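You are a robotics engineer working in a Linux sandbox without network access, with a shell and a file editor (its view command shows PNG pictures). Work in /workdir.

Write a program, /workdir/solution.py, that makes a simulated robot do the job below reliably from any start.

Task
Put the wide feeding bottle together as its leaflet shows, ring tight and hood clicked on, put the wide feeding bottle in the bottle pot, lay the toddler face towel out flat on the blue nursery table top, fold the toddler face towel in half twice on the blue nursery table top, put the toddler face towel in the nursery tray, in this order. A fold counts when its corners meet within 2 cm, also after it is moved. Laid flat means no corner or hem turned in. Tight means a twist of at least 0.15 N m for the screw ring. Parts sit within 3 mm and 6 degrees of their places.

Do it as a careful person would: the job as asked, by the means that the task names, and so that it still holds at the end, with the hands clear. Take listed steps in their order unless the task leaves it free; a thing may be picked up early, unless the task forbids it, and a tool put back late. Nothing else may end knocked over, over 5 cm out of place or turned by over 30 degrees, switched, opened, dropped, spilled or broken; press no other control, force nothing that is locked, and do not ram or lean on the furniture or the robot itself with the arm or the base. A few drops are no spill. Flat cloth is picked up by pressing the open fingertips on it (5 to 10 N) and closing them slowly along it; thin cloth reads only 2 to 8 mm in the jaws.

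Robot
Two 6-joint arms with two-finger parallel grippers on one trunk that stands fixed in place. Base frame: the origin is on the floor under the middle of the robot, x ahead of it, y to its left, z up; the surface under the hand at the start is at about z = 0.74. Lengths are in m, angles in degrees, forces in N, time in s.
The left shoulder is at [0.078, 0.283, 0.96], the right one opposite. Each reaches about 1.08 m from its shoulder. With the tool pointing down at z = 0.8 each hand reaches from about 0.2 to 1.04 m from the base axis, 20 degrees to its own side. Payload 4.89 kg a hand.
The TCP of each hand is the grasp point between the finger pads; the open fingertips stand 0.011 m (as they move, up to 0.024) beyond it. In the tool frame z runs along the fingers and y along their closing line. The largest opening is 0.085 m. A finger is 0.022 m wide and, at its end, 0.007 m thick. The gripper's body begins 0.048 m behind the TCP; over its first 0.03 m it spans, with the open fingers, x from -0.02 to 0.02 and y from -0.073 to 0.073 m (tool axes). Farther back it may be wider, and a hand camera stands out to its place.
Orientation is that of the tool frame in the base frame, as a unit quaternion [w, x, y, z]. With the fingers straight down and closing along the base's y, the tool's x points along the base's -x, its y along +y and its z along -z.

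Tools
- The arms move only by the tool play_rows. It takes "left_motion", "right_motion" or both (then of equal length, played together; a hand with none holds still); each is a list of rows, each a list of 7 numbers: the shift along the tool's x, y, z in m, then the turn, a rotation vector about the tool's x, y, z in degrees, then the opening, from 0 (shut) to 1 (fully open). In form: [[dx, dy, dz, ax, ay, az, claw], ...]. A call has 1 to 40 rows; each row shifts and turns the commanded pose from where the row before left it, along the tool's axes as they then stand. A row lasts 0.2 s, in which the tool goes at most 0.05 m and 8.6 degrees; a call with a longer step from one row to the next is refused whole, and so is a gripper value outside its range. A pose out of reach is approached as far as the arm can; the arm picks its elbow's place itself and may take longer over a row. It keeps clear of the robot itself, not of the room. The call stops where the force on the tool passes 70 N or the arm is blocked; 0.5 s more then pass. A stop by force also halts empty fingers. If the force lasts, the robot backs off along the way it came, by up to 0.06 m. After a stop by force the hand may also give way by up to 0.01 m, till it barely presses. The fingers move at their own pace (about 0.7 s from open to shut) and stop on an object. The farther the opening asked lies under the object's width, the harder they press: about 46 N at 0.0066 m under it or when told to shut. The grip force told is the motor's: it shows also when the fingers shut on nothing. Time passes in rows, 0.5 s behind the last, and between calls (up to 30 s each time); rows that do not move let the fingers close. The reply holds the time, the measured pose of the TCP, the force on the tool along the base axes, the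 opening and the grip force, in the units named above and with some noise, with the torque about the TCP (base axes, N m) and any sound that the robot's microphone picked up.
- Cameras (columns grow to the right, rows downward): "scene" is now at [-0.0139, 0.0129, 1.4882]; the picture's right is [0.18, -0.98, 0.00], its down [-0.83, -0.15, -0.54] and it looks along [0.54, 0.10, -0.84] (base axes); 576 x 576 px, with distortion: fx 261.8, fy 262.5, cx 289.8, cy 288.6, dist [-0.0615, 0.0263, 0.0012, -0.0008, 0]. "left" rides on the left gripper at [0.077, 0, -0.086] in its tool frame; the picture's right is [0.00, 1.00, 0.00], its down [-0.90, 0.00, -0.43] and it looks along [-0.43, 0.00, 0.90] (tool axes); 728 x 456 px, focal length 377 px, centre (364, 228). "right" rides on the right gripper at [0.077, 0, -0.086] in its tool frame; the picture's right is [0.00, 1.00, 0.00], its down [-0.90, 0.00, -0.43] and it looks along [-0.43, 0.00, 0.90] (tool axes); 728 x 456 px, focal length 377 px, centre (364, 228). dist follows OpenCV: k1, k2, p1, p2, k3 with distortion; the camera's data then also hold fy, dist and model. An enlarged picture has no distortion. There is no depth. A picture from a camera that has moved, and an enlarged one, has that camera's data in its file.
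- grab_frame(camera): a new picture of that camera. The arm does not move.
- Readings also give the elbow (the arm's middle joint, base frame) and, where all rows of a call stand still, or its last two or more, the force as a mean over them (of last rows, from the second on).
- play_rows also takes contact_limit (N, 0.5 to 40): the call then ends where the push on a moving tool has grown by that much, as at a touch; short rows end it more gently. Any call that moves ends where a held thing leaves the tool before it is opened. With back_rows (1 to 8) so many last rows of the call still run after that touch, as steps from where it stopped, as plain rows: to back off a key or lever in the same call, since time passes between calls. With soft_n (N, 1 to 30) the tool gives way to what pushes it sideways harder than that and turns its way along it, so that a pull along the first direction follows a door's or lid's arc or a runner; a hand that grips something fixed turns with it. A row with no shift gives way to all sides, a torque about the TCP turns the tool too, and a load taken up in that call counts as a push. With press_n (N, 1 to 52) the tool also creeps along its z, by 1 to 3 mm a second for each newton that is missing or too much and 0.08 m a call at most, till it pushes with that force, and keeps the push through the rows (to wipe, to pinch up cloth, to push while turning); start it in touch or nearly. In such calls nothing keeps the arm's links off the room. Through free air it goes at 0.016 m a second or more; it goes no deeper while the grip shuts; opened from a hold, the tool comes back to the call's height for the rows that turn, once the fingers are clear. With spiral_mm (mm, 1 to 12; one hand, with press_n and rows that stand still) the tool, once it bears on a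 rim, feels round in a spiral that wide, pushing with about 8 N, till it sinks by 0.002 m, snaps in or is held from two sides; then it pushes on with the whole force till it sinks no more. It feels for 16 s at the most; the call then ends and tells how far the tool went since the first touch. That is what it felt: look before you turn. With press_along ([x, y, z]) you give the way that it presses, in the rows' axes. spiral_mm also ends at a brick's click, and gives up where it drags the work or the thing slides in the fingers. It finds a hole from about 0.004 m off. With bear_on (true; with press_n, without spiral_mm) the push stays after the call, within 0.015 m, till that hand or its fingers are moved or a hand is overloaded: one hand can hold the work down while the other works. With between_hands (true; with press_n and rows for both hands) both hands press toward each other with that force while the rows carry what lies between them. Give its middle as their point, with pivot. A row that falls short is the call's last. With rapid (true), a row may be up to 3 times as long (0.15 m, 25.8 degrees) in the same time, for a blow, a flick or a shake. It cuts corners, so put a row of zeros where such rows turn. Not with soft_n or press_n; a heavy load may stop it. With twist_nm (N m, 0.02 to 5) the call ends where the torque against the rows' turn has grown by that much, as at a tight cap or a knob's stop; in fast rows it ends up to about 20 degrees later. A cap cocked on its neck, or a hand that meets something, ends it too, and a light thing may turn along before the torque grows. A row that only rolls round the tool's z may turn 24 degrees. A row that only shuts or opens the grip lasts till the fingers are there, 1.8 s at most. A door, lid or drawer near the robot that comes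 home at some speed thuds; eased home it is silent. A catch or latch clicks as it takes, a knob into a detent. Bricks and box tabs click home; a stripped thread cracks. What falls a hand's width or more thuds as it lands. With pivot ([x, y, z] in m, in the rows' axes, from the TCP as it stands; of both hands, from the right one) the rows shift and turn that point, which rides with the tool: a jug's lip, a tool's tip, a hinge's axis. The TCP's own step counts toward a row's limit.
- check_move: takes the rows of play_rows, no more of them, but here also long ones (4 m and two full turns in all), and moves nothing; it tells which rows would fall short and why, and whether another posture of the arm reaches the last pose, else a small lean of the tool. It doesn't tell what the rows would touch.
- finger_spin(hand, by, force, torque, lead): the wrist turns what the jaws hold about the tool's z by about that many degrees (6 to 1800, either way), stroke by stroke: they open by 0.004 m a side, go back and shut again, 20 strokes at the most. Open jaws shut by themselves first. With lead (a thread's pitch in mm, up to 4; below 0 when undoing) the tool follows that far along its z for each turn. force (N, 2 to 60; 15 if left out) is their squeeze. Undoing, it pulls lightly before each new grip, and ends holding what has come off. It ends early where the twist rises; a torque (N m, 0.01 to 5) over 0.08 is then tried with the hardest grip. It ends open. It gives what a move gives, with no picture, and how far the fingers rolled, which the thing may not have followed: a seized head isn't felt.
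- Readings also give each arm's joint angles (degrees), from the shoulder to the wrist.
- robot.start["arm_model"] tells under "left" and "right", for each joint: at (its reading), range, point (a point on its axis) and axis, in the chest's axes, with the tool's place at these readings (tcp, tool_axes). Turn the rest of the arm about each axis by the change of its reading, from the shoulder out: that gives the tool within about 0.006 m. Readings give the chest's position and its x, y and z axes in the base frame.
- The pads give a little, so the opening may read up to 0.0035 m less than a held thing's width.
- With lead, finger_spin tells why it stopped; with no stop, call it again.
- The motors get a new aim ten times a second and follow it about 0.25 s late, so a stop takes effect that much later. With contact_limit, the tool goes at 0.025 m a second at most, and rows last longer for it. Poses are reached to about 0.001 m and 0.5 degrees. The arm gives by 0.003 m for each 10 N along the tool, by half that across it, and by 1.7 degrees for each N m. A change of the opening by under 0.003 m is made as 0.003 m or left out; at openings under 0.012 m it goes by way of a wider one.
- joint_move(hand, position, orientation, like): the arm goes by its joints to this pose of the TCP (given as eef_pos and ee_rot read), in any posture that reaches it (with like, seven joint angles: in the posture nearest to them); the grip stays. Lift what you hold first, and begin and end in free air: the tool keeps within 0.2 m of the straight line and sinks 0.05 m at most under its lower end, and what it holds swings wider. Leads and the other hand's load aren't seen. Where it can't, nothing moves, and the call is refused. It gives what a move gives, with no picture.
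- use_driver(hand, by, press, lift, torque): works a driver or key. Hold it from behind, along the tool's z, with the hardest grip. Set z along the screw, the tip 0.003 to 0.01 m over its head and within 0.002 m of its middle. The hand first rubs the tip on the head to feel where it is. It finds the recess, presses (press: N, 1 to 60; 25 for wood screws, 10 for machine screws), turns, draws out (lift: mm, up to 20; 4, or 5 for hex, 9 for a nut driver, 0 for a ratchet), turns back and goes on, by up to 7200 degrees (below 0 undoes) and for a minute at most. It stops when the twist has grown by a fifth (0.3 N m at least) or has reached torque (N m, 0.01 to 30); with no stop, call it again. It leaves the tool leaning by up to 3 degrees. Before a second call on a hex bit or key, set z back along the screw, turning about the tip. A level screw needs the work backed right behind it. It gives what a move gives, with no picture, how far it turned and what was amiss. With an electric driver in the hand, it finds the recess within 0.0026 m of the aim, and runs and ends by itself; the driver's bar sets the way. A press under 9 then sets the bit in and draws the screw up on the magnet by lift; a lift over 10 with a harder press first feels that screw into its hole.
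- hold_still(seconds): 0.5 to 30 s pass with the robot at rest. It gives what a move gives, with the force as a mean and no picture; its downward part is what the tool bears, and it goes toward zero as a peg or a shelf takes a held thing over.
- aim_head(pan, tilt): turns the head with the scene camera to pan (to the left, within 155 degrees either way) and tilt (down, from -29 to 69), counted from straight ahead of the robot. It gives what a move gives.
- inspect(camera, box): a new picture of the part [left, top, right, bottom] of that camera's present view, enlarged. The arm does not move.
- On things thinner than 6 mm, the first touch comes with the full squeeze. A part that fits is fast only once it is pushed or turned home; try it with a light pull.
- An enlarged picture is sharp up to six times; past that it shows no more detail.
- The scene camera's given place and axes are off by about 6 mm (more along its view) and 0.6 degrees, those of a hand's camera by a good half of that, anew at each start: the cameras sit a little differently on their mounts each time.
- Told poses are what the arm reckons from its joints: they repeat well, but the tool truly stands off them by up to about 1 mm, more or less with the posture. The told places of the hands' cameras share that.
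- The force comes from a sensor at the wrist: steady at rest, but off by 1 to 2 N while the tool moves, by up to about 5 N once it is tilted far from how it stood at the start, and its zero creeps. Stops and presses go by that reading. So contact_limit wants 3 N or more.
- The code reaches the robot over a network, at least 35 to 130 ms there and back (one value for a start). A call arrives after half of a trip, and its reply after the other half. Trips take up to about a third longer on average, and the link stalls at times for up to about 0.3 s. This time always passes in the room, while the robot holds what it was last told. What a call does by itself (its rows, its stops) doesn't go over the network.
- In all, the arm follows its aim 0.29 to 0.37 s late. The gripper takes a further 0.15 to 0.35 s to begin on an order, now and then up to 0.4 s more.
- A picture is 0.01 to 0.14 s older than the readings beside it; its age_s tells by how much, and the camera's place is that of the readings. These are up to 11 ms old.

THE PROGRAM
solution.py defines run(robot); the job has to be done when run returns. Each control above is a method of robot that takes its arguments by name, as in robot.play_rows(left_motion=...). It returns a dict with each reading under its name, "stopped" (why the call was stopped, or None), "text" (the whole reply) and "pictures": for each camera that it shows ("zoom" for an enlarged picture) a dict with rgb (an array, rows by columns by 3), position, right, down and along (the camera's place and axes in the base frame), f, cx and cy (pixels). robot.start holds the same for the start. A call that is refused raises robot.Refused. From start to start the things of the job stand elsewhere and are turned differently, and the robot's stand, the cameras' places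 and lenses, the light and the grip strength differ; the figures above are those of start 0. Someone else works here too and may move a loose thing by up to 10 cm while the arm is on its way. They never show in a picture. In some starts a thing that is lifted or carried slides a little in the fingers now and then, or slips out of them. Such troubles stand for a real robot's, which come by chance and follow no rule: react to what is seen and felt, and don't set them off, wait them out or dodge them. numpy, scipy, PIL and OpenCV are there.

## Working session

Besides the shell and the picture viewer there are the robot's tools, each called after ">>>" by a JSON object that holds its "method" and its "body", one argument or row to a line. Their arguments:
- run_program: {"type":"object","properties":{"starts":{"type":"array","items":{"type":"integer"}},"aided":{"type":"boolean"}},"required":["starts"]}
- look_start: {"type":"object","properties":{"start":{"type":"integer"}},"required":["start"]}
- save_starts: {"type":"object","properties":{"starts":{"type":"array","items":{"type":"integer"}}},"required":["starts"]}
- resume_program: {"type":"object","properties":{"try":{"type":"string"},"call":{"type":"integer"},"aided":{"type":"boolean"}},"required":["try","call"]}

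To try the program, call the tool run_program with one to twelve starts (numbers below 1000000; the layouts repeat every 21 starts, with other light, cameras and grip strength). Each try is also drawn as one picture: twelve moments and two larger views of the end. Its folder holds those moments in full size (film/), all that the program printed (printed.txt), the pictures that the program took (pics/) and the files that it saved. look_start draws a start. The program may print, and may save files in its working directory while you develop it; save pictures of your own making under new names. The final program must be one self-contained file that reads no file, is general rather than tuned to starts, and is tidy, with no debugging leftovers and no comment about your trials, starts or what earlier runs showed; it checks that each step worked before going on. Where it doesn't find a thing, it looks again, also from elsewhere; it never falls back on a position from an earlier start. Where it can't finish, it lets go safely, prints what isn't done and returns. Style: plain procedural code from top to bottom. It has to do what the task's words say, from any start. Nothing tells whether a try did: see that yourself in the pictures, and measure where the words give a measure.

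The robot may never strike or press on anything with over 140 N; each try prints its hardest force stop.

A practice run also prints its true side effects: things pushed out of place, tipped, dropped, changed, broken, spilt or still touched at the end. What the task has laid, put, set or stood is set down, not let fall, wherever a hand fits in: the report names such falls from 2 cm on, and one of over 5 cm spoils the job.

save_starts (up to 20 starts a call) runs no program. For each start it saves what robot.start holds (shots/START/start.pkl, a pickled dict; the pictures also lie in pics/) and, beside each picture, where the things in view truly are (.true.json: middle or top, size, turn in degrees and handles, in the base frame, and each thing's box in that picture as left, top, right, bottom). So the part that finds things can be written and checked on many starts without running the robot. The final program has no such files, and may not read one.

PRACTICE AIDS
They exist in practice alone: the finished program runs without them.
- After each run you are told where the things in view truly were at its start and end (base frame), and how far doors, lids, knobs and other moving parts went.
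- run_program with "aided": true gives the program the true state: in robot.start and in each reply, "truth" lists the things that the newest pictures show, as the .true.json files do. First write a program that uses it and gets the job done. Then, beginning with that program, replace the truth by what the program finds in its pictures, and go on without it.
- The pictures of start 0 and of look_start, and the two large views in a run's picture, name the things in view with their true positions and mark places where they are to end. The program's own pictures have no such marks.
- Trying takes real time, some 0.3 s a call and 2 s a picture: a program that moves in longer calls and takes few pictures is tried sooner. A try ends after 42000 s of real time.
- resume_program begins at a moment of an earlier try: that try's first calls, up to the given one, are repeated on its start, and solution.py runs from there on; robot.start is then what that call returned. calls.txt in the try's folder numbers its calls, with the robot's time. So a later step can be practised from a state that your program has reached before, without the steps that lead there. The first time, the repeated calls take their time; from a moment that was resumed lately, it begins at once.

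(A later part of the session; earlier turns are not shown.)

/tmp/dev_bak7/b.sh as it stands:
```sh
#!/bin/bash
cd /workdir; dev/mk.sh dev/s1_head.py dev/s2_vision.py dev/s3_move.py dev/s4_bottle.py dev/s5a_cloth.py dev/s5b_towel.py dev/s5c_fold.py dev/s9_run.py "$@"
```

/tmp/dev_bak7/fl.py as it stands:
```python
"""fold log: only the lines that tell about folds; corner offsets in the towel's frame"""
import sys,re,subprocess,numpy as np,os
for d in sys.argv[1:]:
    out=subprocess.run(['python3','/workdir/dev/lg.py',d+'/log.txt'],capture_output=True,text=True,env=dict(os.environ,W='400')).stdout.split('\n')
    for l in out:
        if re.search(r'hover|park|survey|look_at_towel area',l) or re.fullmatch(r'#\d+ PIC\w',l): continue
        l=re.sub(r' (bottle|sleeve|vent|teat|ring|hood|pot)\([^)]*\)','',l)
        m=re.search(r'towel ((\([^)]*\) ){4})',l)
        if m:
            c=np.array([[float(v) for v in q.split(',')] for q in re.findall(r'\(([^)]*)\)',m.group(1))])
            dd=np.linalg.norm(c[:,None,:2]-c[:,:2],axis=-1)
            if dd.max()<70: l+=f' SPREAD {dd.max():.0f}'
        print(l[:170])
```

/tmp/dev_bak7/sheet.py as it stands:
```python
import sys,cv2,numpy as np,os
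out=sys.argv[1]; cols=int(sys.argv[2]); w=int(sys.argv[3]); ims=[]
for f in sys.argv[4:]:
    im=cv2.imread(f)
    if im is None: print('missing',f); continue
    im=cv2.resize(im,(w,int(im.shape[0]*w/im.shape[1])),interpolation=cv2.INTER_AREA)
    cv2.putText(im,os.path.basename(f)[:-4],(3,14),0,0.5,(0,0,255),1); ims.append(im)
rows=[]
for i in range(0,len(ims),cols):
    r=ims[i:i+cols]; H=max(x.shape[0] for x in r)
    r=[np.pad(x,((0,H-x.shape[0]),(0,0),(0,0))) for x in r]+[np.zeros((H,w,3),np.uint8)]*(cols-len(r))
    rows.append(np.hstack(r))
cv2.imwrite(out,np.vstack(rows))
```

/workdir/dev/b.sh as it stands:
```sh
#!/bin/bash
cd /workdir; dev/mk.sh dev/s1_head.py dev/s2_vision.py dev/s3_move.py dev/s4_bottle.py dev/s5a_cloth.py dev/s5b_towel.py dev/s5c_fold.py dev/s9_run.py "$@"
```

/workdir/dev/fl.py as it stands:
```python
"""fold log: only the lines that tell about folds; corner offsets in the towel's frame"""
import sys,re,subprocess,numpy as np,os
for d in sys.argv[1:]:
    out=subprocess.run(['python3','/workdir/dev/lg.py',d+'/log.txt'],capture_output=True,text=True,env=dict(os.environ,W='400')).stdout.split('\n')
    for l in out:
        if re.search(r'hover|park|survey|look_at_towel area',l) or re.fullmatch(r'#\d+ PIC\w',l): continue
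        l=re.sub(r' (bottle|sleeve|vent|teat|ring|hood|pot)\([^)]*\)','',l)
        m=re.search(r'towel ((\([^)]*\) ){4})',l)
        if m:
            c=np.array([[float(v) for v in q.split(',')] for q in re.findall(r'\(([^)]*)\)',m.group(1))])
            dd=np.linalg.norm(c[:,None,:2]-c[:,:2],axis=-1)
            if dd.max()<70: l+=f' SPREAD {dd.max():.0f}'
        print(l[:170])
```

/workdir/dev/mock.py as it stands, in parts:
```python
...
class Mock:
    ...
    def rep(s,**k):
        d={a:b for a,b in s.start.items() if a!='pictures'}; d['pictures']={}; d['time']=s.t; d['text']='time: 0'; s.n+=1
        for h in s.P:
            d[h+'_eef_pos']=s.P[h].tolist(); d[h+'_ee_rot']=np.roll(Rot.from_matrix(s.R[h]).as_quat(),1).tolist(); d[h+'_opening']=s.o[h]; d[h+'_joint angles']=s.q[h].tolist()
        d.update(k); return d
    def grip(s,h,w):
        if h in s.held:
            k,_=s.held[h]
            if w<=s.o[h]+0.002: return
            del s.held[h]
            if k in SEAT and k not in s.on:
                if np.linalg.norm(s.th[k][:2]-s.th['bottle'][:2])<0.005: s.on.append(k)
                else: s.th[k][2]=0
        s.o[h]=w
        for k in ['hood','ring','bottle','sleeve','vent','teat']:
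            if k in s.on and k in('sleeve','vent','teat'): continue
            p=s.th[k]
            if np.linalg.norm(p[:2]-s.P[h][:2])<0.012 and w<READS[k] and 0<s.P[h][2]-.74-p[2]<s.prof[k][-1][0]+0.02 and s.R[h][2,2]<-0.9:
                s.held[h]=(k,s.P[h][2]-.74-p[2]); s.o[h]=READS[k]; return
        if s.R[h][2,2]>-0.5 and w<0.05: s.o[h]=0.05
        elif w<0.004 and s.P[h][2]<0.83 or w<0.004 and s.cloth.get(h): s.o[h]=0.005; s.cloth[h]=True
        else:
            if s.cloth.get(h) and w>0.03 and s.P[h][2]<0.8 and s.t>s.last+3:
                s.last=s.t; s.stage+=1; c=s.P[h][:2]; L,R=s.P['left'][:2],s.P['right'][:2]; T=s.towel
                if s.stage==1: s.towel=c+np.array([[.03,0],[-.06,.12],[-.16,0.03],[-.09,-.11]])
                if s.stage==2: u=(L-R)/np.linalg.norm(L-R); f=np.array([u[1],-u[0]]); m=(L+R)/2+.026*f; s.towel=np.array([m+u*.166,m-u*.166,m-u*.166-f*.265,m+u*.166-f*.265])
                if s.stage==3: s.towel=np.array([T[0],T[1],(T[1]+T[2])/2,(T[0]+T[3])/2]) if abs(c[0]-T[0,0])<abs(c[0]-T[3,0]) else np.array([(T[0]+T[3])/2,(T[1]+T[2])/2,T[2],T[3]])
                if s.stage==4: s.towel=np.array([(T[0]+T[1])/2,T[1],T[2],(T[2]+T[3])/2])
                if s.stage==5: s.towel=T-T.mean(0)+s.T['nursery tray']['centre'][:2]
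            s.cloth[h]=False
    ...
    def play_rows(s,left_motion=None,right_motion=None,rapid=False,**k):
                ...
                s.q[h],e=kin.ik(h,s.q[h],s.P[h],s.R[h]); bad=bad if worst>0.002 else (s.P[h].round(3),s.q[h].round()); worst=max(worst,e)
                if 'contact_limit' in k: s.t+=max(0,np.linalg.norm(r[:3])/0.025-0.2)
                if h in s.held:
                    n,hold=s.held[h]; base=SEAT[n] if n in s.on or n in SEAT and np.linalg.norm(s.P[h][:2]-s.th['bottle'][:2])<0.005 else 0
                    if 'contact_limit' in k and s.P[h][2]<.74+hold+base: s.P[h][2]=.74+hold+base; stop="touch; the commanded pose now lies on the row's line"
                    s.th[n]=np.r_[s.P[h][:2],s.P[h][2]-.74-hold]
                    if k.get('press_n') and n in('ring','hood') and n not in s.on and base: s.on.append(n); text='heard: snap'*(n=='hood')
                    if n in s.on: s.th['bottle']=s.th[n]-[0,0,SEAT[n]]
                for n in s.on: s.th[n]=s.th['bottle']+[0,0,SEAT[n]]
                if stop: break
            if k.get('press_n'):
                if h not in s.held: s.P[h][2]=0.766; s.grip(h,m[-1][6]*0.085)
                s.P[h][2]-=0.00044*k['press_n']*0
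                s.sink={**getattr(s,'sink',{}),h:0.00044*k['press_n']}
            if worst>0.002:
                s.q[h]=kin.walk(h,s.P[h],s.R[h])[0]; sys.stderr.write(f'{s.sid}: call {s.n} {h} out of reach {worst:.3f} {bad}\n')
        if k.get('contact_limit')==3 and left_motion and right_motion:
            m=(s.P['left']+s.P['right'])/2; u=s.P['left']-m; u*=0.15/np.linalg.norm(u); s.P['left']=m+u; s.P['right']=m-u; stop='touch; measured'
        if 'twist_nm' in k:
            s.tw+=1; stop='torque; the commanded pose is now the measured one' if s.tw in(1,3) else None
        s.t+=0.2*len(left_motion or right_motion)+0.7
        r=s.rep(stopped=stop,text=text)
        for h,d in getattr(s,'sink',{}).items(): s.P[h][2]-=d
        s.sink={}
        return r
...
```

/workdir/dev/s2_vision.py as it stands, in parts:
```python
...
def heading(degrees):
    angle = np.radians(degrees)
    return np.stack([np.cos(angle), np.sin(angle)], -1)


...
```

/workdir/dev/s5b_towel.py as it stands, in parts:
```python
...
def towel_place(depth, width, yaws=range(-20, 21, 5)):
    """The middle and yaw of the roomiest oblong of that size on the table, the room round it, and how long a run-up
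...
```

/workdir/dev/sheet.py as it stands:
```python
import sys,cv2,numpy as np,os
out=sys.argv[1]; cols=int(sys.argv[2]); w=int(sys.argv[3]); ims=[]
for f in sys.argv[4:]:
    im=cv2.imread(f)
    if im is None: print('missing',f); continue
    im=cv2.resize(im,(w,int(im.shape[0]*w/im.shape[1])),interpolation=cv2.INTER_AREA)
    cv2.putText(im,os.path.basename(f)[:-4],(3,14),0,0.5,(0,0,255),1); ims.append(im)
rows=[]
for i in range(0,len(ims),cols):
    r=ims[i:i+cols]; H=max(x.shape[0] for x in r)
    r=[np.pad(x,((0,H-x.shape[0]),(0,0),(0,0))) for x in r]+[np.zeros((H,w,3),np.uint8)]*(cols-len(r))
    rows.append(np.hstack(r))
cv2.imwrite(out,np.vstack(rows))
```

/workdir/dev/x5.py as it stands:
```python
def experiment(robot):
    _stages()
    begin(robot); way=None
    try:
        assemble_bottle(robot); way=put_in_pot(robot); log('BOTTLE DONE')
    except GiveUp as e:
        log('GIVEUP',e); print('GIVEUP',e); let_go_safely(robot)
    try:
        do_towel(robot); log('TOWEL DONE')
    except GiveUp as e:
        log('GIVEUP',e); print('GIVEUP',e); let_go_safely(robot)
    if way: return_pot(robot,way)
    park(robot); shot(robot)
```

```bash
cd /workdir; python3 - <<'E'
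s=open('dev/mock.py').read()
s=s.replace("""                if s.stage==1: s.towel=c+np.array([[.03,0],[-.06,.12],[-.16,0.03],[-.09,-.11]])
                if s.stage==2: u=(L-R)/np.linalg.norm(L-R); f=np.array([u[1],-u[0]]); m=(L+R)/2+.026*f; s.towel""","""                if s.stage==1: s.towel=s.m.towel_place(.265,.332)[0]+np.array([[.1,0],[0,.13],[-.1,0.03],[-.02,-.12]])
                if s.stage==2: m,y=s.m.towel_place(.265,.332)[:2]; f=s.m.heading(y); u=s.m.heading(y+90); m=m+.1325*f; s.towel""")
s=s.replace("""                for n in s.on: s.th[n]=s.th['bottle']+[0,0,SEAT[n]]
""","""                for n in s.on: s.th[n]=s.th['bottle']+[0,0,SEAT[n]]
                d=s.th['bottle'][:2]-s.th['pot'][:2]
                if s.th['bottle'][2]<0.03 and 0.005<np.linalg.norm(d)<0.03: s.th['pot'][:2]+=d*(1-0.005/np.linalg.norm(d))
""")
s=s.replace("""        r=s.rep(stopped=stop,text=text)
""","""        r=s.rep(stopped=stop,text=text)
        for h in s.P: r[h+'_contact_force']=[0,0,k.get('press_n',0)]
""")
s=s.replace("s.o[h]=0.005; s.cloth[h]=True","s.o[h]=0.005 if s.stage<3 else 0.009; s.cloth[h]=True")
open('dev/mock.py','w').write(s)
E
(python3 dev/mock.py 0 > /tmp/m0 2>&1 & python3 dev/mock.py 8 >/tmp/m8 2>&1; wait); cat /tmp/m0 /tmp/m8; for s in 0 8; do grep -E "look_at_towel |best_corners|corner_below |hang_up |box_of|=>|GIVE|DONE|glance pot" /tmp/mock/$s/log.txt | cut -c1-170 | head -40; done
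```

```text
0 done 153 calls 367 s ['sleeve', 'vent', 'teat', 'ring', 'hood']
8 done 164 calls 402 s ['sleeve', 'vent', 'teat', 'ring', 'hood']
    glance pot True pot(368,-138)
    way_aside => None
BOTTLE DONE
#134 228s park:370<survey<look_at_towel R(450,-520,1060) o75.0 F(0,0,0)  
    look_at_towel area 0.0193 (460,407|90|0.7) (599,407|90|0.7) (598,545|90|0.7) (461,544|91|0.7)
    box_of 139,139.7 fill 0.99
    look_at_towel area 0.0177 (440,390|90|0.6) (573,391|89|0.7) (573,522|88|0.8) (439,521|89|0.8)
    hang_up ['left'] 0.000
#151 262s park:370<survey<look_at_towel L(450,520,1060) o50.0 F(0,0,0)  
    look_at_towel area 0.0249 (422,173|107|-0.2) (499,26|72|0.6) (618,142|98|0.4) (520,271|82|1.1)
    box_of 162.1,188.1 fill 0.82
    best_corners l(520,271) r(499,26)
    corner_below d(0.7,-0.4) 83
    corner_below d(1.3,-1.5) 75
    hang_up ['left', 'right'] 0.300
#166 297s park:370<survey<look_at_towel L(450,520,1060) o50.0 F(0,0,0) R(450,-520,1060) o50.0 F(0,0,0)  
    look_at_towel area 0.0871 (362,4|91|2.4) (620,-42|91|2.6) (676,283|92|2.5) (418,327|89|2.6)
    box_of 265.1,331.6 fill 0.99
    corner_below d(1.8,0.7) 90
    corner_below d(0.1,0) 91
    corner_below d(2.5,-1.1) 89
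    corner_below d(0.8,-0.6) 90
    fold_lengthwise => 1
#188 319s park:370<survey<look_at_towel L(450,520,1060) o65.0 F(0,0,0) R(450,-520,1060) o65.0 F(0,0,0)  
    look_at_towel area 0.0428 (489,-19|88|2.0) (616,-42|91|1.9) (672,281|89|1.9) (545,302|91|2.1)
    box_of 131.6,329.2 fill 0.99
    corner_below d(3.9,-0.5) 90
    corner_below d(3.7,-0.3) 89
    fold_across => True
#206 340s park:370<survey<look_at_towel L(450,520,1060) o65.0 F(0,0,0)  
    look_at_towel area 0.0210 (486,-20|88|0.9) (612,-42|90|0.8) (640,118|89|0.8) (513,139|90|0.9)
    box_of 130.4,163.2 fill 0.99
#220 367s park:370<survey<look_at_towel R(450,-520,1060) o40.0 F(0,0,0)  
    look_at_towel area 0.0208 (503,-276|91|0.7) (629,-296|90|0.7) (656,-140|90|0.8) (531,-117|90|0.8)
    box_of 129.4,162.2 fill 0.99
    put_in_tray => True
TOWEL DONE
    glance pot True pot(388,22)
    way_aside => [([0.388, 0.022]), ([0.34386586, 0.022     ]), ([ 0.34386586, -0.308     ])]
BOTTLE DONE
#136 242s park:370<survey<look_at_towel R(450,-520,1060) o75.0 F(0,0,0)  
    look_at_towel area 0.0193 (460,304|90|0.8) (597,303|87|0.7) (598,441|90|0.9) (459,441|90|0.4)
    box_of 140,140 fill 0.98
    look_at_towel area 0.0177 (441,291|89|0.6) (572,291|90|0.6) (573,423|90|0.6) (441,424|90|0.6)
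    hang_up ['left'] 0.000
#153 277s park:370<survey<look_at_towel L(450,520,1060) o50.0 F(0,0,0)  
    look_at_towel area 0.0248 (493,-86|73|0.7) (611,32|98|0.4) (514,158|83|1.1) (417,62|108|-0.2)
    box_of 161.2,188.3 fill 0.82
    best_corners l(514,158) r(493,-86)
    corner_below d(-1.3,0.7) 83
    corner_below d(2,-0.5) 73
    hang_up ['left', 'right'] 0.300
#168 311s park:370<survey<look_at_towel L(450,520,1060) o50.0 F(0,0,0) R(450,-520,1060) o50.0 F(0,0,0)  
    look_at_towel area 0.0870 (414,-154|90|2.7) (670,-108|91|2.3) (614,216|86|2.8) (356,170|90|2.5)
    box_of 264.7,332 fill 0.99
    corner_below d(1.6,-0.6) 91
    corner_below d(0.9,-0.9) 90
    corner_below d(0.6,0.8) 89
    corner_below d(0.2,-0.9) 90
    fold_lengthwise => 0
#190 333s park:370<survey<look_at_towel L(450,520,1060) o65.0 F(0,0,0) R(450,-520,1060) o65.0 F(0,0,0)  
    look_at_towel area 0.0427 (353,169|89|2.0) (411,-153|89|2.0) (538,-130|89|2.0) (480,191|91|2.0)
    box_of 131.4,329.4 fill 0.99
    corner_below d(3.7,0.7) 90
    corner_below d(3.9,0.2) 90
    fold_across => True
#208 354s park:370<survey<look_at_towel L(450,520,1060) o65.0 F(0,0,0)  
    look_at_towel area 0.0210 (409,-152|91|0.8) (534,-129|90|0.8) (506,29|89|0.9) (381,8|91|0.6)
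    box_of 130.4,163.3 fill 0.99
#222 380s park:370<survey<look_at_towel R(450,-520,1060) o40.0 F(0,0,0)  
    look_at_towel area 0.0208 (485,-385|91|0.7) (610,-363|90|0.7) (583,-205|90|0.8) (458,-226|90|0.9)
    box_of 130,162.5 fill 0.99
    put_in_tray => True
TOWEL DONE
    glance pot True pot(344,-308)
    glance pot True pot(389,22)
```

>>> {"method": "run_program", "body": {
  "starts": [21,24,29,32],
  "aided": true
}}

```text
start 21: the program ran to its end; ended at 774 s after 384 calls; force stops 0; side effects: none; picture: runs/024_start21/film.png
truly, at the start (base frame, m): wide feeding bottle middle [0.593, -0.027, 0.792], turned 84.0 degrees; grip sleeve middle [0.658, 0.096, 0.756], turned 127.0 degrees; air vent middle [0.541, 0.263, 0.75], turned -76.0 degrees; amber teat middle [0.475, 0.199, 0.76], turned 114.0 degrees; screw ring middle [0.519, 0.11, 0.751], turned -159.0 degrees; teat hood middle [0.421, -0.03, 0.766], turned 76.0 degrees; bottle pot top [0.368, -0.138, 0.744], turned -108.0 degrees; toddler face towel middle [0.53, 0.475, 0.767], its own corners [[0.61, 0.503, 0.776], [0.62, 0.433, 0.747], [0.601, 0.451, 0.76], [0.464, 0.573, 0.747]], 26% lying open; blue nursery table top top [0.655, 0.15, 0.74], turned -90.0 degrees; nursery tray top [0.592, -0.212, 0.744], turned -98.0 degrees; bottle leaflet middle [0.854, 0.161, 0.873], turned -97.0 degrees; nursery tray middle [0.592, -0.212, 0.757], turned -98.0 degrees; bottle pot middle [0.368, -0.138, 0.77], turned -108.0 degrees; small towel basket middle [0.531, 0.512, 0.762], turned -113.0 degrees
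truly, at the end (base frame, m): wide feeding bottle middle [0.364, -0.139, 0.796], turned -173.0 degrees; grip sleeve middle [0.364, -0.138, 0.771], turned -136.0 degrees; screw ring middle [0.364, -0.139, 0.849], turned -76.0 degrees; teat hood middle [0.364, -0.139, 0.875], turned -12.0 degrees; toddler face towel middle [0.598, -0.195, 0.757], its own corners [[0.531, -0.274, 0.764], [0.531, -0.256, 0.773], [0.523, -0.26, 0.747], [0.522, -0.266, 0.759]], 26% lying open; blue nursery table top top [0.655, 0.15, 0.74], turned -90.0 degrees; nursery tray top [0.592, -0.212, 0.744], turned -98.0 degrees; small towel basket middle [0.531, 0.512, 0.762], turned -113.0 degrees

start 24: the program ran to its end; ended at 2007 s after 1022 calls; force stops 0; side effects: none; picture: runs/024_start24/film.png
truly, at the start (base frame, m): wide feeding bottle middle [0.548, -0.04, 0.792], turned -22.0 degrees; grip sleeve middle [0.379, 0.013, 0.756], turned -171.0 degrees; air vent middle [0.401, 0.107, 0.75], turned 40.0 degrees; amber teat middle [0.636, -0.035, 0.76], turned -139.0 degrees; screw ring middle [0.634, 0.053, 0.751], turned -6.0 degrees; teat hood middle [0.358, -0.114, 0.766], turned -170.0 degrees; bottle pot top [0.35, -0.272, 0.744], turned -108.0 degrees; toddler face towel middle [0.528, 0.325, 0.766], its own corners [[0.611, 0.353, 0.776], [0.62, 0.283, 0.748], [0.602, 0.301, 0.761], [0.463, 0.423, 0.747]], 26% lying open; blue nursery table top top [0.655, 0.0, 0.74], turned -90.0 degrees; nursery tray top [0.56, -0.245, 0.744], turned -87.0 degrees; nursery tray middle [0.56, -0.245, 0.757], turned -87.0 degrees; small towel basket middle [0.551, 0.349, 0.762], turned -91.0 degrees; bottle pot middle [0.35, -0.272, 0.77], turned -108.0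 degrees; bottle leaflet middle [0.809, -0.04, 0.873], turned -90.0 degrees
truly, at the end (base frame, m): wide feeding bottle middle [0.348, -0.271, 0.796], turned -8.0 degrees; grip sleeve middle [0.348, -0.27, 0.771], turned -63.0 degrees; screw ring middle [0.348, -0.271, 0.849], turned -14.0 degrees; teat hood middle [0.348, -0.271, 0.875], turned 101.0 degrees; bottle pot top [0.35, -0.272, 0.744], turned -108.0 degrees; toddler face towel middle [0.528, 0.021, 0.749], its own corners [[0.624, -0.107, 0.744], [0.581, -0.004, 0.743], [0.352, 0.031, 0.746], [0.382, 0.107, 0.745]], 52% lying open; blue nursery table top top [0.655, 0.0, 0.74], turned -90.0 degrees; nursery tray top [0.56, -0.26, 0.744], turned -84.0 degrees; small towel basket middle [0.553, 0.356, 0.762], turned -90.0 degrees; bottle pot middle [0.35, -0.272, 0.77], turned -108.0 degrees; nursery tray middle [0.56, -0.26, 0.757], turned -84.0 degrees
GIVEUP the towel does not lie flat

start 29: the program ran to its end; ended at 728 s after 371 calls; force stops 0; side effects: none; picture: runs/024_start29/film.png
truly, at the start (base frame, m): wide feeding bottle middle [0.543, 0.072, 0.792], turned 172.0 degrees; grip sleeve middle [0.535, 0.202, 0.756], turned -88.0 degrees; air vent middle [0.629, -0.064, 0.75], turned 132.0 degrees; amber teat middle [0.702, 0.065, 0.76], turned 142.0 degrees; screw ring middle [0.353, -0.065, 0.751], turned -99.0 degrees; teat hood middle [0.458, -0.095, 0.766], turned 140.0 degrees; bottle pot top [0.388, 0.022, 0.744], turned 93.0 degrees; toddler face towel middle [0.529, 0.373, 0.765], its own corners [[0.611, 0.405, 0.776], [0.62, 0.332, 0.747], [0.604, 0.361, 0.763], [0.462, 0.472, 0.747]], 28% lying open; blue nursery table top top [0.655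, 0.05, 0.74], turned -90.0 degrees; nursery tray top [0.545, -0.301, 0.744], turned -77.0 degrees; nursery tray middle [0.545, -0.301, 0.757], turned -77.0 degrees; small towel basket middle [0.534, 0.396, 0.762], turned -68.0 degrees; bottle pot middle [0.388, 0.022, 0.77], turned 93.0 degrees; bottle leaflet middle [0.855, 0.1, 0.873], turned -94.0 degrees
truly, at the end (base frame, m): wide feeding bottle middle [0.388, 0.017, 0.796], turned -180.0 degrees; grip sleeve middle [0.387, 0.018, 0.771], turned -29.0 degrees; screw ring middle [0.388, 0.017, 0.849], turned -133.0 degrees; teat hood middle [0.388, 0.017, 0.875], turned 51.0 degrees; bottle pot top [0.385, 0.017, 0.744], turned 108.0 degrees; toddler face towel middle [0.54, -0.285, 0.758], its own corners [[0.502, -0.391, 0.761], [0.515, -0.383, 0.766], [0.492, -0.361, 0.747], [0.511, -0.374, 0.747]], 27% lying open; blue nursery table top top [0.655, 0.05, 0.74], turned -90.0 degrees; nursery tray top [0.544, -0.303, 0.744], turned -78.0 degrees; small towel basket middle [0.534, 0.396, 0.762], turned -68.0 degrees; nursery tray middle [0.544, -0.303, 0.757], turned -78.0 degrees

start 32: the program ran to its end; ended at 680 s after 344 calls; force stops 0; side effects: none; picture: runs/024_start32/film.png
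truly, at the start (base frame, m): wide feeding bottle middle [0.347, -0.123, 0.792], turned -6.0 degrees; grip sleeve middle [0.487, 0.125, 0.756], turned 92.0 degrees; air vent middle [0.603, -0.005, 0.75], turned 161.0 degrees; amber teat middle [0.478, -0.174, 0.76], turned 97.0 degrees; screw ring middle [0.504, -0.09, 0.751], turned 96.0 degrees; teat hood middle [0.619, -0.101, 0.766], turned 62.0 degrees; bottle pot top [0.406, 0.032, 0.744], turned 100.0 degrees; toddler face towel middle [0.531, 0.325, 0.766], its own corners [[0.611, 0.354, 0.776], [0.62, 0.283, 0.747], [0.603, 0.299, 0.758], [0.468, 0.424, 0.747]], 26% lying open; blue nursery table top top [0.655, 0.0, 0.74], turned -90.0 degrees; nursery tray top [0.487, -0.363, 0.744], turned -88.0 degrees; small towel basket middle [0.55, 0.355, 0.762], turned -120.0 degrees; nursery tray middle [0.487, -0.363, 0.757], turned -88.0 degrees; bottle leaflet middle [0.826, -0.108, 0.873], turned -106.0 degrees; bottle pot middle [0.406, 0.032, 0.77], turned 100.0 degrees
truly, at the end (base frame, m): wide feeding bottle middle [0.329, -0.359, 0.796], turned -145.0 degrees; grip sleeve middle [0.329, -0.359, 0.771], turned -43.0 degrees; screw ring middle [0.329, -0.359, 0.849], turned -24.0 degrees; teat hood middle [0.329, -0.359, 0.875], turned -29.0 degrees; toddler face towel middle [0.492, -0.351, 0.758], its own corners [[0.419, -0.363, 0.754], [0.411, -0.438, 0.75], [0.491, -0.438, 0.76], [0.486, -0.405, 0.767]], 30% lying open; blue nursery table top top [0.655, 0.0, 0.74], turned -90.0 degrees; nursery tray top [0.487, -0.363, 0.744], turned -88.0 degrees; bottle pot middle [0.329, -0.356, 0.77], turned 96.0 degrees; nursery tray middle [0.487, -0.363, 0.757], turned -88.0 degrees; small towel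 basket middle [0.55, 0.355, 0.762], turned -120.0 degrees
~~~~~~~~~~~~~~~~~~~~^^^^^^^^^^^^^
  File "solution.py", line 1586, in experiment
    if way: return_pot(robot,way)
            ~~~~~~~~~~^^^^^^^^^^^
  File "solution.py", line 949, in return_pot
    raise GiveUp('the pot is not back in its place')
<run_path>.GiveUp: the pot is not back in its place
```

```bash
cd /workdir; cat dev/lg.py; for s in 21 29 32; do echo == $s; grep -E "hang_up |box_of|=>|GIVE|DONE|END" runs/024_start$s/log.txt | cut -c1-110 | paste -sd'|' | sed 's/  */ /g'; done
```

```text
import sys,re,os
W=int(os.environ.get('W',150))
for f in sys.argv[1:] or ['/dev/stdin']:
  for l in open(f):
    l=l.rstrip()
    if l.startswith('    glance'): l=' '.join(l.split()[:3])+' '+' '.join(w for w in l.split()[3:] if w.startswith(l.split()[1]))
    for a,b in [(r'<\w+',''),(r'PIC \d+_(\w)\w*',r'PIC\1'),(r"\{'contact_limit': (\d+)\}",r'cl\1'),(r"\{'press_n': (\d+)\}",r'pr\1'),(r' \(\w+ hand\)',''),(' +',' ')]+([] if os.environ.get('T') else [(r' T\([^)]*\)',''),(r'F\([^)]*,([-0-9.]*)\)',r'F\1')]): l=re.sub(a,b,l)
    print(l[:W])
== 21
 way_aside => None|BOTTLE DONE| box_of 184.7,172 fill 0.71| hang_up ['left'] 0.000| box_of 173.8,209.9 fill 0.67| hang_up ['left'] 0.000| box_of 174.8,208 fill 0.69| hang_up ['left'] 0.000| box_of 175.1,184.1 fill 0.71| hang_up ['left'] 0.000| box_of 223.2,160.5 fill 0.72| hang_up ['left'] 0.000| box_of 164.8,237.6 fill 0.68| hang_up ['right'] 0.000| box_of 145.1,325 fill 0.66| hang_up ['left', 'right'] 0.320| box_of 176.4,382.9 fill 0.62| hang_up ['left', 'right'] 0.296| box_of 271,336.6 fill 0.79| hang_up ['left', 'right'] 0.307| box_of 274.5,336.5 fill 0.97| fold_lengthwise => None| box_of 274.2,336.9 fill 0.97| hang_up ['left', 'right'] 0.294| box_of 269.8,337 fill 0.96|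 fold_lengthwise => 0| box_of 139.6,344.5 fill 0.95| box_of 140.2,342.4 fill 0.93| box_of 138.6,341.1 fill 0.95| fold_across => True| box_of 151.4,180.1 fill 0.87| box_of 159,172.4 fill 0.87| put_in_tray => True|TOWEL DONE|END wall 4416
== 29
 way_aside => [([0.38833333, 0.02133333]), ([0.33448411, 0.02133333]), ([ 0.33448411, -0.30866667])]|BOTTLE DONE| box_of 200.4,185.2 fill 0.70| hang_up ['left'] 0.000| box_of 142.7,219.2 fill 0.68| hang_up ['right'] 0.000| box_of 177,351.6 fill 0.61| hang_up ['left', 'right'] 0.365| box_of 150.5,388.7 fill 0.61| hang_up ['left', 'right'] 0.252| box_of 169.3,396.1 fill 0.58| hang_up ['left', 'right'] 0.403| box_of 159,404.7 fill 0.52| box_of 159.3,404.7 fill 0.52| hang_up ['left', 'right'] 0.356| box_of 175.3,389.7 fill 0.59| hang_up ['left', 'right'] 0.265| box_of 264.6,327.1 fill 0.80| hang_up ['left', 'right'] 0.397| box_of 248,349.9 fill 0.66| hang_up ['left', 'right'] 0.294| box_of 272.3,332.7 fill 0.95| fold_lengthwise => 0| box_of 140.8,347.4 fill 0.92| fold_across => True| box_of 142.7,176.1 fill 0.94| box_of 149.9,176.6 fill 0.89| put_in_tray => True|TOWEL DONE|END wall 4186
== 32
 way_aside => [([0.40516667, 0.03183333]), ([0.32830289, 0.03183333]), ([ 0.32830289, -0.35816667])]|BOTTLE DONE| box_of 184.6,173 fill 0.70| hang_up ['left'] 0.000| box_of 258.9,158.4 fill 0.66| hang_up ['right'] 0.000| box_of 213.7,233.7 fill 0.67| hang_up ['left', 'right'] 0.278| box_of 216.2,281.5 fill 0.68| hang_up ['left', 'right'] 0.257| box_of 243.3,299.8 fill 0.63| hang_up ['left', 'right'] 0.175| box_of 359.5,198.7 fill 0.68| hang_up ['left', 'right'] 0.422| box_of 209.2,407.8 fill 0.46| hang_up ['left', 'right'] 0.213| box_of 290.9,270.2 fill 0.92| hang_up ['left', 'right'] 0.233| box_of 340.6,266.9 fill 0.97| fold_lengthwise => 0| box_of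 165.5,277.2 fill 0.94| fold_across => True| box_of 165.9,160.7 fill 0.90| box_of 176.9,163.2 fill 0.87| put_in_tray => True|TOWEL DONE|END wall 3951
```

View /workdir/runs/024_start32/film.png

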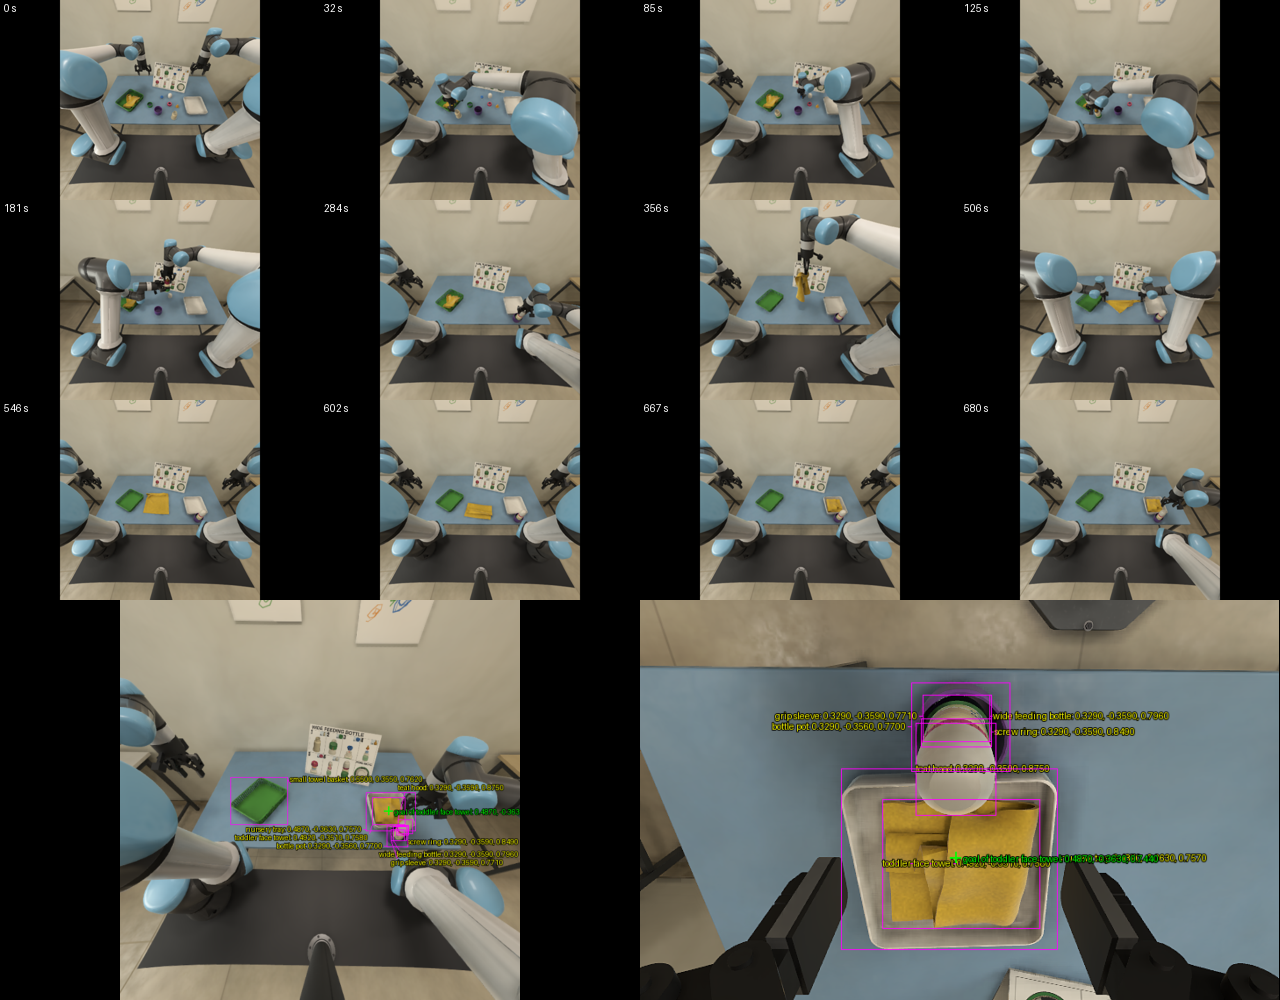

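```bash
cd /workdir; tail -1 runs/024_start24/log.txt; ls -l --time-style=full-iso runs/024_start24/log.txt runs/024_start21/log.txt; n=$(grep -n "box_of 340.6" runs/024_start32/log.txt | cut -d: -f1); mkdir -p /tmp/x; tail -n +$((n-3)) runs/024_start32/log.txt > /tmp/x/log.txt; python3 dev/fl.py /tmp/x | head -90
```

```text
END wall 19524
-rw-r--r-- 1 agent agent  44764 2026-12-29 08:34:53.203592469 +0000 runs/024_start21/log.txt
-rw-r--r-- 1 agent agent 135279 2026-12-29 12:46:41.426318904 +0000 runs/024_start24/log.txt
 box_of 340.6,266.9 fill 0.97
 corner_below d(1.6,0.7) 88
 corner_below d(-2.2,3.8) 103
 outermost (681.4,152.4) way(-99.9,4.6)
 outermost (666.8,-112.5) way(-99.9,4.6)
#274 586s pinch:1110 L(668,137,770.1) o65.1 F0.1 R(654.4,-95.1,772.7) o65.1 F0.7
#275 587s pinch:1114 L(668.4,137,760.4) o66.0 F7.6 R(654.9,-95.2,761) o65.7 F6.7 pr7
#276 590s pinch:1119 L(639.1,136.9,767.4) o4.5 F8.6 R(625.7,-92.8,767.9) o4.8 F6.2 pr7
#277 591s pinch:1120 L(638.1,136.7,778.4) o3.9 F-0.5 R(625,-93.1,779.3) o4.8 F-0.2
#278 PICs towel (363,173,743) (343,-93,745) (625,-110,770) (639,152,770) open 0.88
#281 595s follow:1343 L(479.5,135.2,848.3) o3.9 F-0.3 R(464.1,-93.8,849.8) o4.8 F0.6
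#282 PICl towel (363,173,743) (343,-93,745) (464,-111,840) (480,150,840) open 0.54
 corner_below d(16,4.8) 94
 corner_below d(10.2,3.4) 89
 outermost (359.9,172.7) way(-99.9,4.6)
 outermost (342.1,-94) way(-99.9,4.6)
#284 597s follow:1343 L(395.3,139.2,778.3) o3.9 F1.4 R(375.7,-92.5,780) o4.8 F1.1
#285 PICs towel (359,174,743) (322,-90,745) (375,-110,771) (396,154,770) open 0.5
#288 600s let_go:1125 L(395.3,139.6,924.3) o65.1 F-0.7 R(375.3,-92.7,925.9) o65.7 F0.3
 fold_lengthwise => 0
#290 PICs towel (359,174,743) (322,-90,745) (392,-111,760) (440,149,757) open 0.51
 box_of 165.5,277.2 fill 0.94
 corner_below d(7.1,2.2) 91
 outermost (358.2,174.9) way(-13,-99.2)
 outermost (358.2,174.9) way(-13,-99.2)
#295 609s pinch:1110 L(429.7,151,777.1) o70.5 F-0.1
#296 611s pinch:1114 L(429.8,149.8,764.5) o70.5 F1.1 pr7
#297 613s pinch:1114 L(429.8,149.1,761) o70.5 F4.9 pr7
#298 615s pinch:1119 L(426.3,118.2,771.4) o8.4 F7.8 pr7
#299 617s pinch:1120 L(425.3,118,783.6) o8.1 F-1
#300 PICs towel (375,163,778) (322,-84,745) (398,-105,758) (436,116,792) open 0.45
#302 620s follow:1343 L(406.1,1.4,845.1) o8.1 F-0.2
#303 PICl towel (348,37,847) (322,-84,744) (398,-106,758) (417,-2,853) open 0.29
 corner_below d(7.1,22.1) 90
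 outermost (322.7,-86) way(-13,-99.2)
#304 622s follow:1343 L(403.5,-38.4,793.4) o8.1 F2.9
#305 PICs towel (340,-11,796) (322,-84,745) (393,-108,767) (415,-42,801) open 0.27
#307 625s let_go:1125 L(402.7,-38,925.5) o65.1 F-0.9
 fold_across => True
#309 PICs towel (339,-47,756) (322,-82,745) (392,-107,757) (403,-80,764) open 0.29
 box_of 165.9,160.7 fill 0.90
#313 633s pinch:1110 R(414.2,32,785.2) o85.2 F0.8
#314 635s pinch:1114 R(413.5,30,772.4) o85.2 F1.3 pr7
#315 637s pinch:1114 R(413.6,28.2,766.9) o85.2 F2.3 pr7
#316 639s pinch:1114 R(413.6,28.1,762.6) o85.2 F4.3 pr7
#317 642s pinch:1119 R(408.8,-7.1,780.9) o14.7 F10.7 pr7
#318 643s pinch:1120 R(408.3,-8.7,791.4) o14.1 F0.6
#319 PICs towel (331,-46,759) (316,-78,744) (386,-112,758) (400,-85,768) open 0.22
#321 652s lay_folded:1419 R(487.9,-360.8,816.4) o13.5 F0.3
#322 654s lay_folded:1419 R(485.2,-312.7,790.8) o13.5 F1
#323 657s lay_folded:1424 R(483.1,-284,926.1) o39.6 F-0.1
#325 PICs towel (419,-363,754) (411,-438,750) (491,-438,760) (486,-405,767) open 0.3
 box_of 176.9,163.2 fill 0.87
 put_in_tray => True
TOWEL DONE
#327 661s travel:379 R(333.8,-357.9,980) o79.5 F0.3
glance pot False
#331 666s travel:379 R(333.7,-357.3,980.2) o79.5 F0.3
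glance pot False
#335 670s travel:379 R(334.2,-359.4,980.1) o79.5 F0.8
glance pot False
#339 675s travel:379 R(333.5,-356.9,980.6) o79.5 F0.1
glance pot False
#343 680s travel:379 R(334.6,-358.8,980.3) o79.5 F0
glance pot False
Traceback (most recent call last):
 File "solution.py", line 1572, in run
 try: (globals().get('experiment') or _run)(_Spy(robot))
 ~~~~~~~~~~~~~~~~~~~~~~~~~~~~~~~~~~~~~^^^^^^^^^^^^^
 File "solution.py", line 1586, in experiment
 if way: return_pot(robot,way)
 ~~~~~~~~~~^^^^^^^^^^^
 File "solution.py", line 949, in return_pot
 raise GiveUp('the pot is not back in its place')
>.GiveUp: the pot is not back in its place

END wall 3951
```

```bash
cd /workdir; for s in 21 29; do n=$(grep -n -E "box_of (274.5|272.3)" runs/024_start$s/log.txt | head -1| cut -d: -f1); tail -n +$((n-3)) runs/024_start$s/log.txt > /tmp/x/log.txt; echo == $s; python3 dev/fl.py /tmp/x | grep -v -E "pinch:111[04]|outermost"; done; ls runs/024_start32 | grep jpg | tail -42 | tr '\n' ' '
```

```text
== 21
 box_of 274.5,336.5 fill 0.97
 fold_lengthwise => None
 box_of 274.2,336.9 fill 0.97
 best_corners l(689,278) r(641,-48)
 corner_below d(-2.5,-2) 98
 corner_below d(0.6,-1.4) 92
#288 622s pinch:1119 L(641.7,258.9,767.3) o4.9 F8.2 R(604.5,-22.3,767.5) o4.2 F6.7 pr7
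#289 623s pinch:1120 L(640.5,258.9,778.6) o4.9 F0.2 R(603.7,-22.2,779.3) o4.2 F0.5
#290 627s hang_up:1170 L(519.2,277,1169.8) o4.6 F0.1 R(519.8,7.5,1170) o4.2 F0.6
#291 629s hang_up:1174 L(519.9,289.3,1170.7) o4.6 F0.3 R(519.7,-5,1170.8) o4.2 F0 cl3 row 6: touch
 hang_up ['left', 'right'] 0.294
 towel_place 0.265x0.332 at (520,142) yaw -10 room 60 run 81
#292 636s lift_and_lay:1200 L(648.6,261.9,771.8) o4.6 F0.3 R(600.5,-17.3,772.8) o4.2 F1.5
#293 639s let_go:1125 L(648.9,262.3,925.4) o49.8 F0.4 R(600.6,-17.1,924.9) o50.5 F0.9
#295 PICs towel (696,278,747) (443,335,743) (373,3,743) (629,-43,743) open 0.99
 box_of 269.8,337 fill 0.96
 corner_below d(1.9,-1.4) 91
 corner_below d(1.8,-0) 87
#304 656s pinch:1119 L(651.4,270.5,766.9) o4.9 F8.9 R(592.8,-19.5,767.6) o4.6 F7.4 pr7
#305 657s pinch:1120 L(650.2,270.6,778.2) o4.9 F0.1 R(592.6,-19.2,779.4) o4.2 F0.4
#306 PICs towel (654,283,761) (453,334,743) (380,3,743) (590,-36,757) open 0.87
#309 661s follow:1343 L(534.8,284.1,831.3) o4.9 F0.4 R(479.3,-9.8,831.9) o4.2 F0.2
#310 PICl towel (539,297,814) (453,334,743) (375,5,743) (477,-27,810) open 0.56
 corner_below d(17,5.8) 89
 corner_below d(3.1,6) 89
#312 663s follow:1343 L(481.3,297.5,779.2) o4.9 F1.1 R(407.8,1,779.8) o4.6 F1.5
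#313 PICs towel (486,310,762) (449,332,743) (368,8,743) (406,-16,758) open 0.49
#316 667s let_go:1125 L(481.9,297.7,925.8) o65.4 F0 R(408,0.5,926) o65.0 F0.6
 fold_lengthwise => 0
#318 PICs towel (435,323,743) (449,332,743) (368,6,743) (365,-1,760) open 0.52
 box_of 139.6,344.5 fill 0.95
 corner_below d(5.5,-14.4) 134
#327 685s pinch:1119 L(485.6,277.2,770.1) o7.2 F10.7 pr7
#328 687s pinch:1120 L(483.7,276.3,781.9) o6.5 F0
#329 PICs towel (429,289,795) (459,300,751) (370,12,743) (368,5,760) open 0.46
#331 690s let_go:1125 L(484.2,276.5,924.4) o70.3 F0.2
#333 PICs towel (434,328,743) (444,330,743) (370,12,743) (368,5,760) open 0.51
 box_of 140.2,342.4 fill 0.93
 corner_below d(5.9,-9.2) 96
#341 706s pinch:1119 L(484.7,272.8,768.7) o6.8 F6.8 pr7
#342 707s pinch:1120 L(484.1,272.5,782.2) o6.8 F0.4
#343 PICs towel (437,302,799) (454,301,762) (371,16,743) (369,9,760) open 0.46
#345 710s let_go:1125 L(484.5,271.7,924.4) o70.7 F0.6
#347 PICs towel (436,333,745) (445,334,743) (371,16,743) (369,9,760) open 0.51
 box_of 138.6,341.1 fill 0.95
 corner_below d(5.9,-7) 98
#356 727s pinch:1119 L(487.1,276.7,768.5) o7.2 F7 pr7
#357 729s pinch:1120 L(485.8,276.3,781.7) o7.2 F0.2
#358 PICs towel (441,307,787) (448,301,771) (372,20,743) (371,13,760) open 0.45
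#360 732s follow:1343 L(458.3,135.8,862.5) o7.2 F0.2
#361 PICl towel (409,162,865) (419,160,851) (372,20,743) (371,13,760) open 0.29
 corner_below d(2.1,1) 80
#362 735s follow:1343 L(440.3,42.5,791.2) o7.2 F0.5
#363 PICs towel (390,67,794) (401,67,780) (369,13,743) (367,7,759) open 0.26 SPREAD 69
#365 738s let_go:1125 L(440.6,41.8,925.1) o65.0 F0.6
 fold_across => True
#367 PICs towel (371,-6,759) (382,10,767) (369,13,743) (365,7,754) open 0.28 SPREAD 19
 box_of 151.4,180.1 fill 0.87
#374 754s pinch:1119 R(453.2,99.2,773.9) o13.7 F8.7 pr7
#375 756s pinch:1120 R(452.8,98.2,785.3) o12.9 F0.1
#376 PICs towel (373,-11,759) (384,4,767) (371,8,743) (367,2,754) open 0.22 SPREAD 19
#378 765s lay_folded:1419 R(593.8,-227.2,834.9) o12.5 F0
#379 767s lay_folded:1419 R(603.6,-151,788.3) o12.5 F-0.4
#380 771s lay_folded:1424 R(607.8,-123.8,924.7) o40.3 F0.7
#382 PICs towel (531,-274,764) (531,-256,773) (523,-260,747) (522,-266,759) open 0.26 SPREAD 18
 box_of 159,172.4 fill 0.87
 put_in_tray => True
TOWEL DONE
END wall 4416

== 29
 box_of 272.3,332.7 fill 0.95
 corner_below d(-9,-1.8) 99
 corner_below d(-6.8,-1.2) 97
#309 631s pinch:1119 L(582.6,191.5,767.9) o4.4 F7.1 R(645.7,-96.7,767.1) o3.9 F8.7 pr7
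#310 632s pinch:1120 L(581.9,191.2,779.7) o4.4 F0.3 R(644.3,-97.2,777.4) o3.9 F-1
#311 PICs towel (581,199,777) (370,166,748) (450,-162,743) (647,-105,772) open 0.88
#314 635s follow:1343 L(477.4,160.4,831.1) o4.4 F1 R(543.1,-126.4,830.6) o3.9 F-0.6
#315 PICl towel (476,168,828) (370,166,748) (446,-162,743) (546,-134,825) open 0.56
 corner_below d(0.2,-1.4) 88
 corner_below d(5.9,-4.4) 93
#317 638s follow:1343 L(404.4,137.7,779) o4.4 F0.7 R(479.2,-150.8,778) o3.9 F0.4
#318 PICs towel (404,145,776) (367,163,750) (440,-166,743) (482,-159,772) open 0.48
#321 641s let_go:1125 L(404.1,138.6,925.4) o64.7 F0.5 R(479.6,-150.6,924.3) o65.3 F0
 fold_lengthwise => 0
#323 PICs towel (353,134,743) (367,161,748) (439,-167,743) (448,-178,753) open 0.53
 box_of 140.8,347.4 fill 0.92
 corner_below d(19.6,7.6) 117
#332 659s pinch:1119 L(431.7,126.8,769.6) o8.1 F8.3 pr7
#333 660s pinch:1120 L(431.1,126.7,782.1) o7.5 F0.9
#334 PICs towel (359,131,774) (397,149,754) (438,-163,743) (447,-174,753) open 0.48
#336 663s follow:1343 L(470.4,-26.1,864.2) o7.5 F0.6
#337 PICl towel (398,-37,865) (429,-7,839) (438,-163,743) (447,-174,753) open 0.3
 corner_below d(8.6,-0.8) 108
#338 666s follow:1343 L(497.5,-135.5,793.7) o7.5 F0.8
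#339 PICs towel (426,-155,797) (451,-121,770) (438,-165,743) (447,-176,753) open 0.25 SPREAD 55
#341 669s let_go:1125 L(497,-135.3,925.5) o65.5 F0.2
 fold_across => True
#343 PICs towel (435,-193,754) (453,-189,762) (438,-165,743) (446,-174,743) open 0.28 SPREAD 28
 box_of 142.7,176.1 fill 0.94
#350 687s pinch:1119 R(482.9,-63.6,775.1) o14.3 F10.2 pr7
#351 688s pinch:1120 R(482.3,-64.7,785.7) o14.0 F0.2
#352 PICs towel (451,-201,754) (469,-195,762) (450,-173,743) (460,-181,743) open 0.22 SPREAD 29
#354 697s lay_folded:1419 R(542.5,-276.9,809.6) o13.5 F-0.1
#355 699s lay_folded:1419 R(533.8,-241,787.6) o13.5 F0
#356 702s lay_folded:1424 R(527.5,-213.1,925.4) o40.3 F-0.7
#358 PICs towel (502,-391,761) (515,-383,766) (492,-361,747) (511,-374,747) open 0.27 SPREAD 32
 box_of 149.9,176.6 fill 0.89
 put_in_tray => True
TOWEL DONE
#360 706s travel:379 R(343.9,-303.4,980.1) o80.3 F0
glance pot True
#362 708s return_pot:942 R(335,-303.4,935.5) o80.3 F0.3
#363 710s return_pot:943 R(334.8,-303.6,882.8) o80.3 F0.6 cl4
#364 713s return_pot:944 R(335,-303.6,883.1) o50.7 F0.6
#365 721s slide_pot:896 R(389.3,21.3,886.4) o50.7 F-1.3
#366 722s slide_pot:897 R(389.2,21.2,882.8) o50.7 F1.3 cl4 row 3: touch
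#367 724s release:548 R(389.4,21.2,925.4) o80.3 F0.2
#368 726s travel:379 R(389.2,21.2,980.1) o80.3 F-0.7
#369 PICr
glance pot True
END wall 4186

237_s_look_at_towel_spread_towel.jpg 240_l_corner_below_grip_corners.jpg 241_r_corner_below_grip_corners.jpg 252_s_look_at_towel_spread_towel.jpg 253_s_look_at_towel_spread_towel.jpg 256_l_corner_below_grip_corners.jpg 257_r_corner_below_grip_corners.jpg 268_s_look_at_towel_spread_towel.jpg 269_s_look_at_towel_spread_towel.jpg 272_l_corner_below_fold_lengthwise.jpg 273_r_corner_below_fold_lengthwise.jpg 278_s_pinch_fold_lengthwise.jpg 279_l_shot_pinch.jpg 280_r_shot_pinch.jpg 282_l_corner_below_swing_over.jpg 283_r_corner_below_swing_over.jpg 285_s_let_go_swing_over.jpg 286_l_shot_let_go.jpg 287_r_shot_let_go.jpg 290_s_look_at_towel_folded_box.jpg 291_s_look_at_towel_folded_box.jpg 294_l_corner_below_fold_across.jpg 300_s_pinch_fold_across.jpg 301_l_shot_pinch.jpg 303_l_corner_below_swing_over.jpg 305_s_let_go_swing_over.jpg 306_l_shot_let_go.jpg 309_s_look_at_towel_folded_box.jpg 310_s_look_at_towel_folded_box.jpg 319_s_pinch_grip_folded.jpg 320_r_shot_pinch.jpg 325_s_look_at_towel_folded_box.jpg 326_s_look_at_towel_folded_box.jpg 328_r_glance_return_pot.jpg 330_s_search_return_pot.jpg 332_r_glance_return_pot.jpg 334_s_search_return_pot.jpg 336_r_glance_return_pot.jpg 338_s_search_return_pot.jpg 340_r_glance_return_pot.jpg 342_s_search_return_pot.jpg 344_r_glance_return_pot.jpg 
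```

```bash
cd /workdir/runs/024_start32; python3 ../../dev/sheet.py /tmp/a.png 4 420 269_s*.jpg 278_s*.jpg 279_l*.jpg 280_r*.jpg 282_l*.jpg 285_s*.jpg 286_l*.jpg 287_r*.jpg 291_s*.jpg 294_l*.jpg 303_l*.jpg 310_s*.jpg
```

```text
(no output)
```

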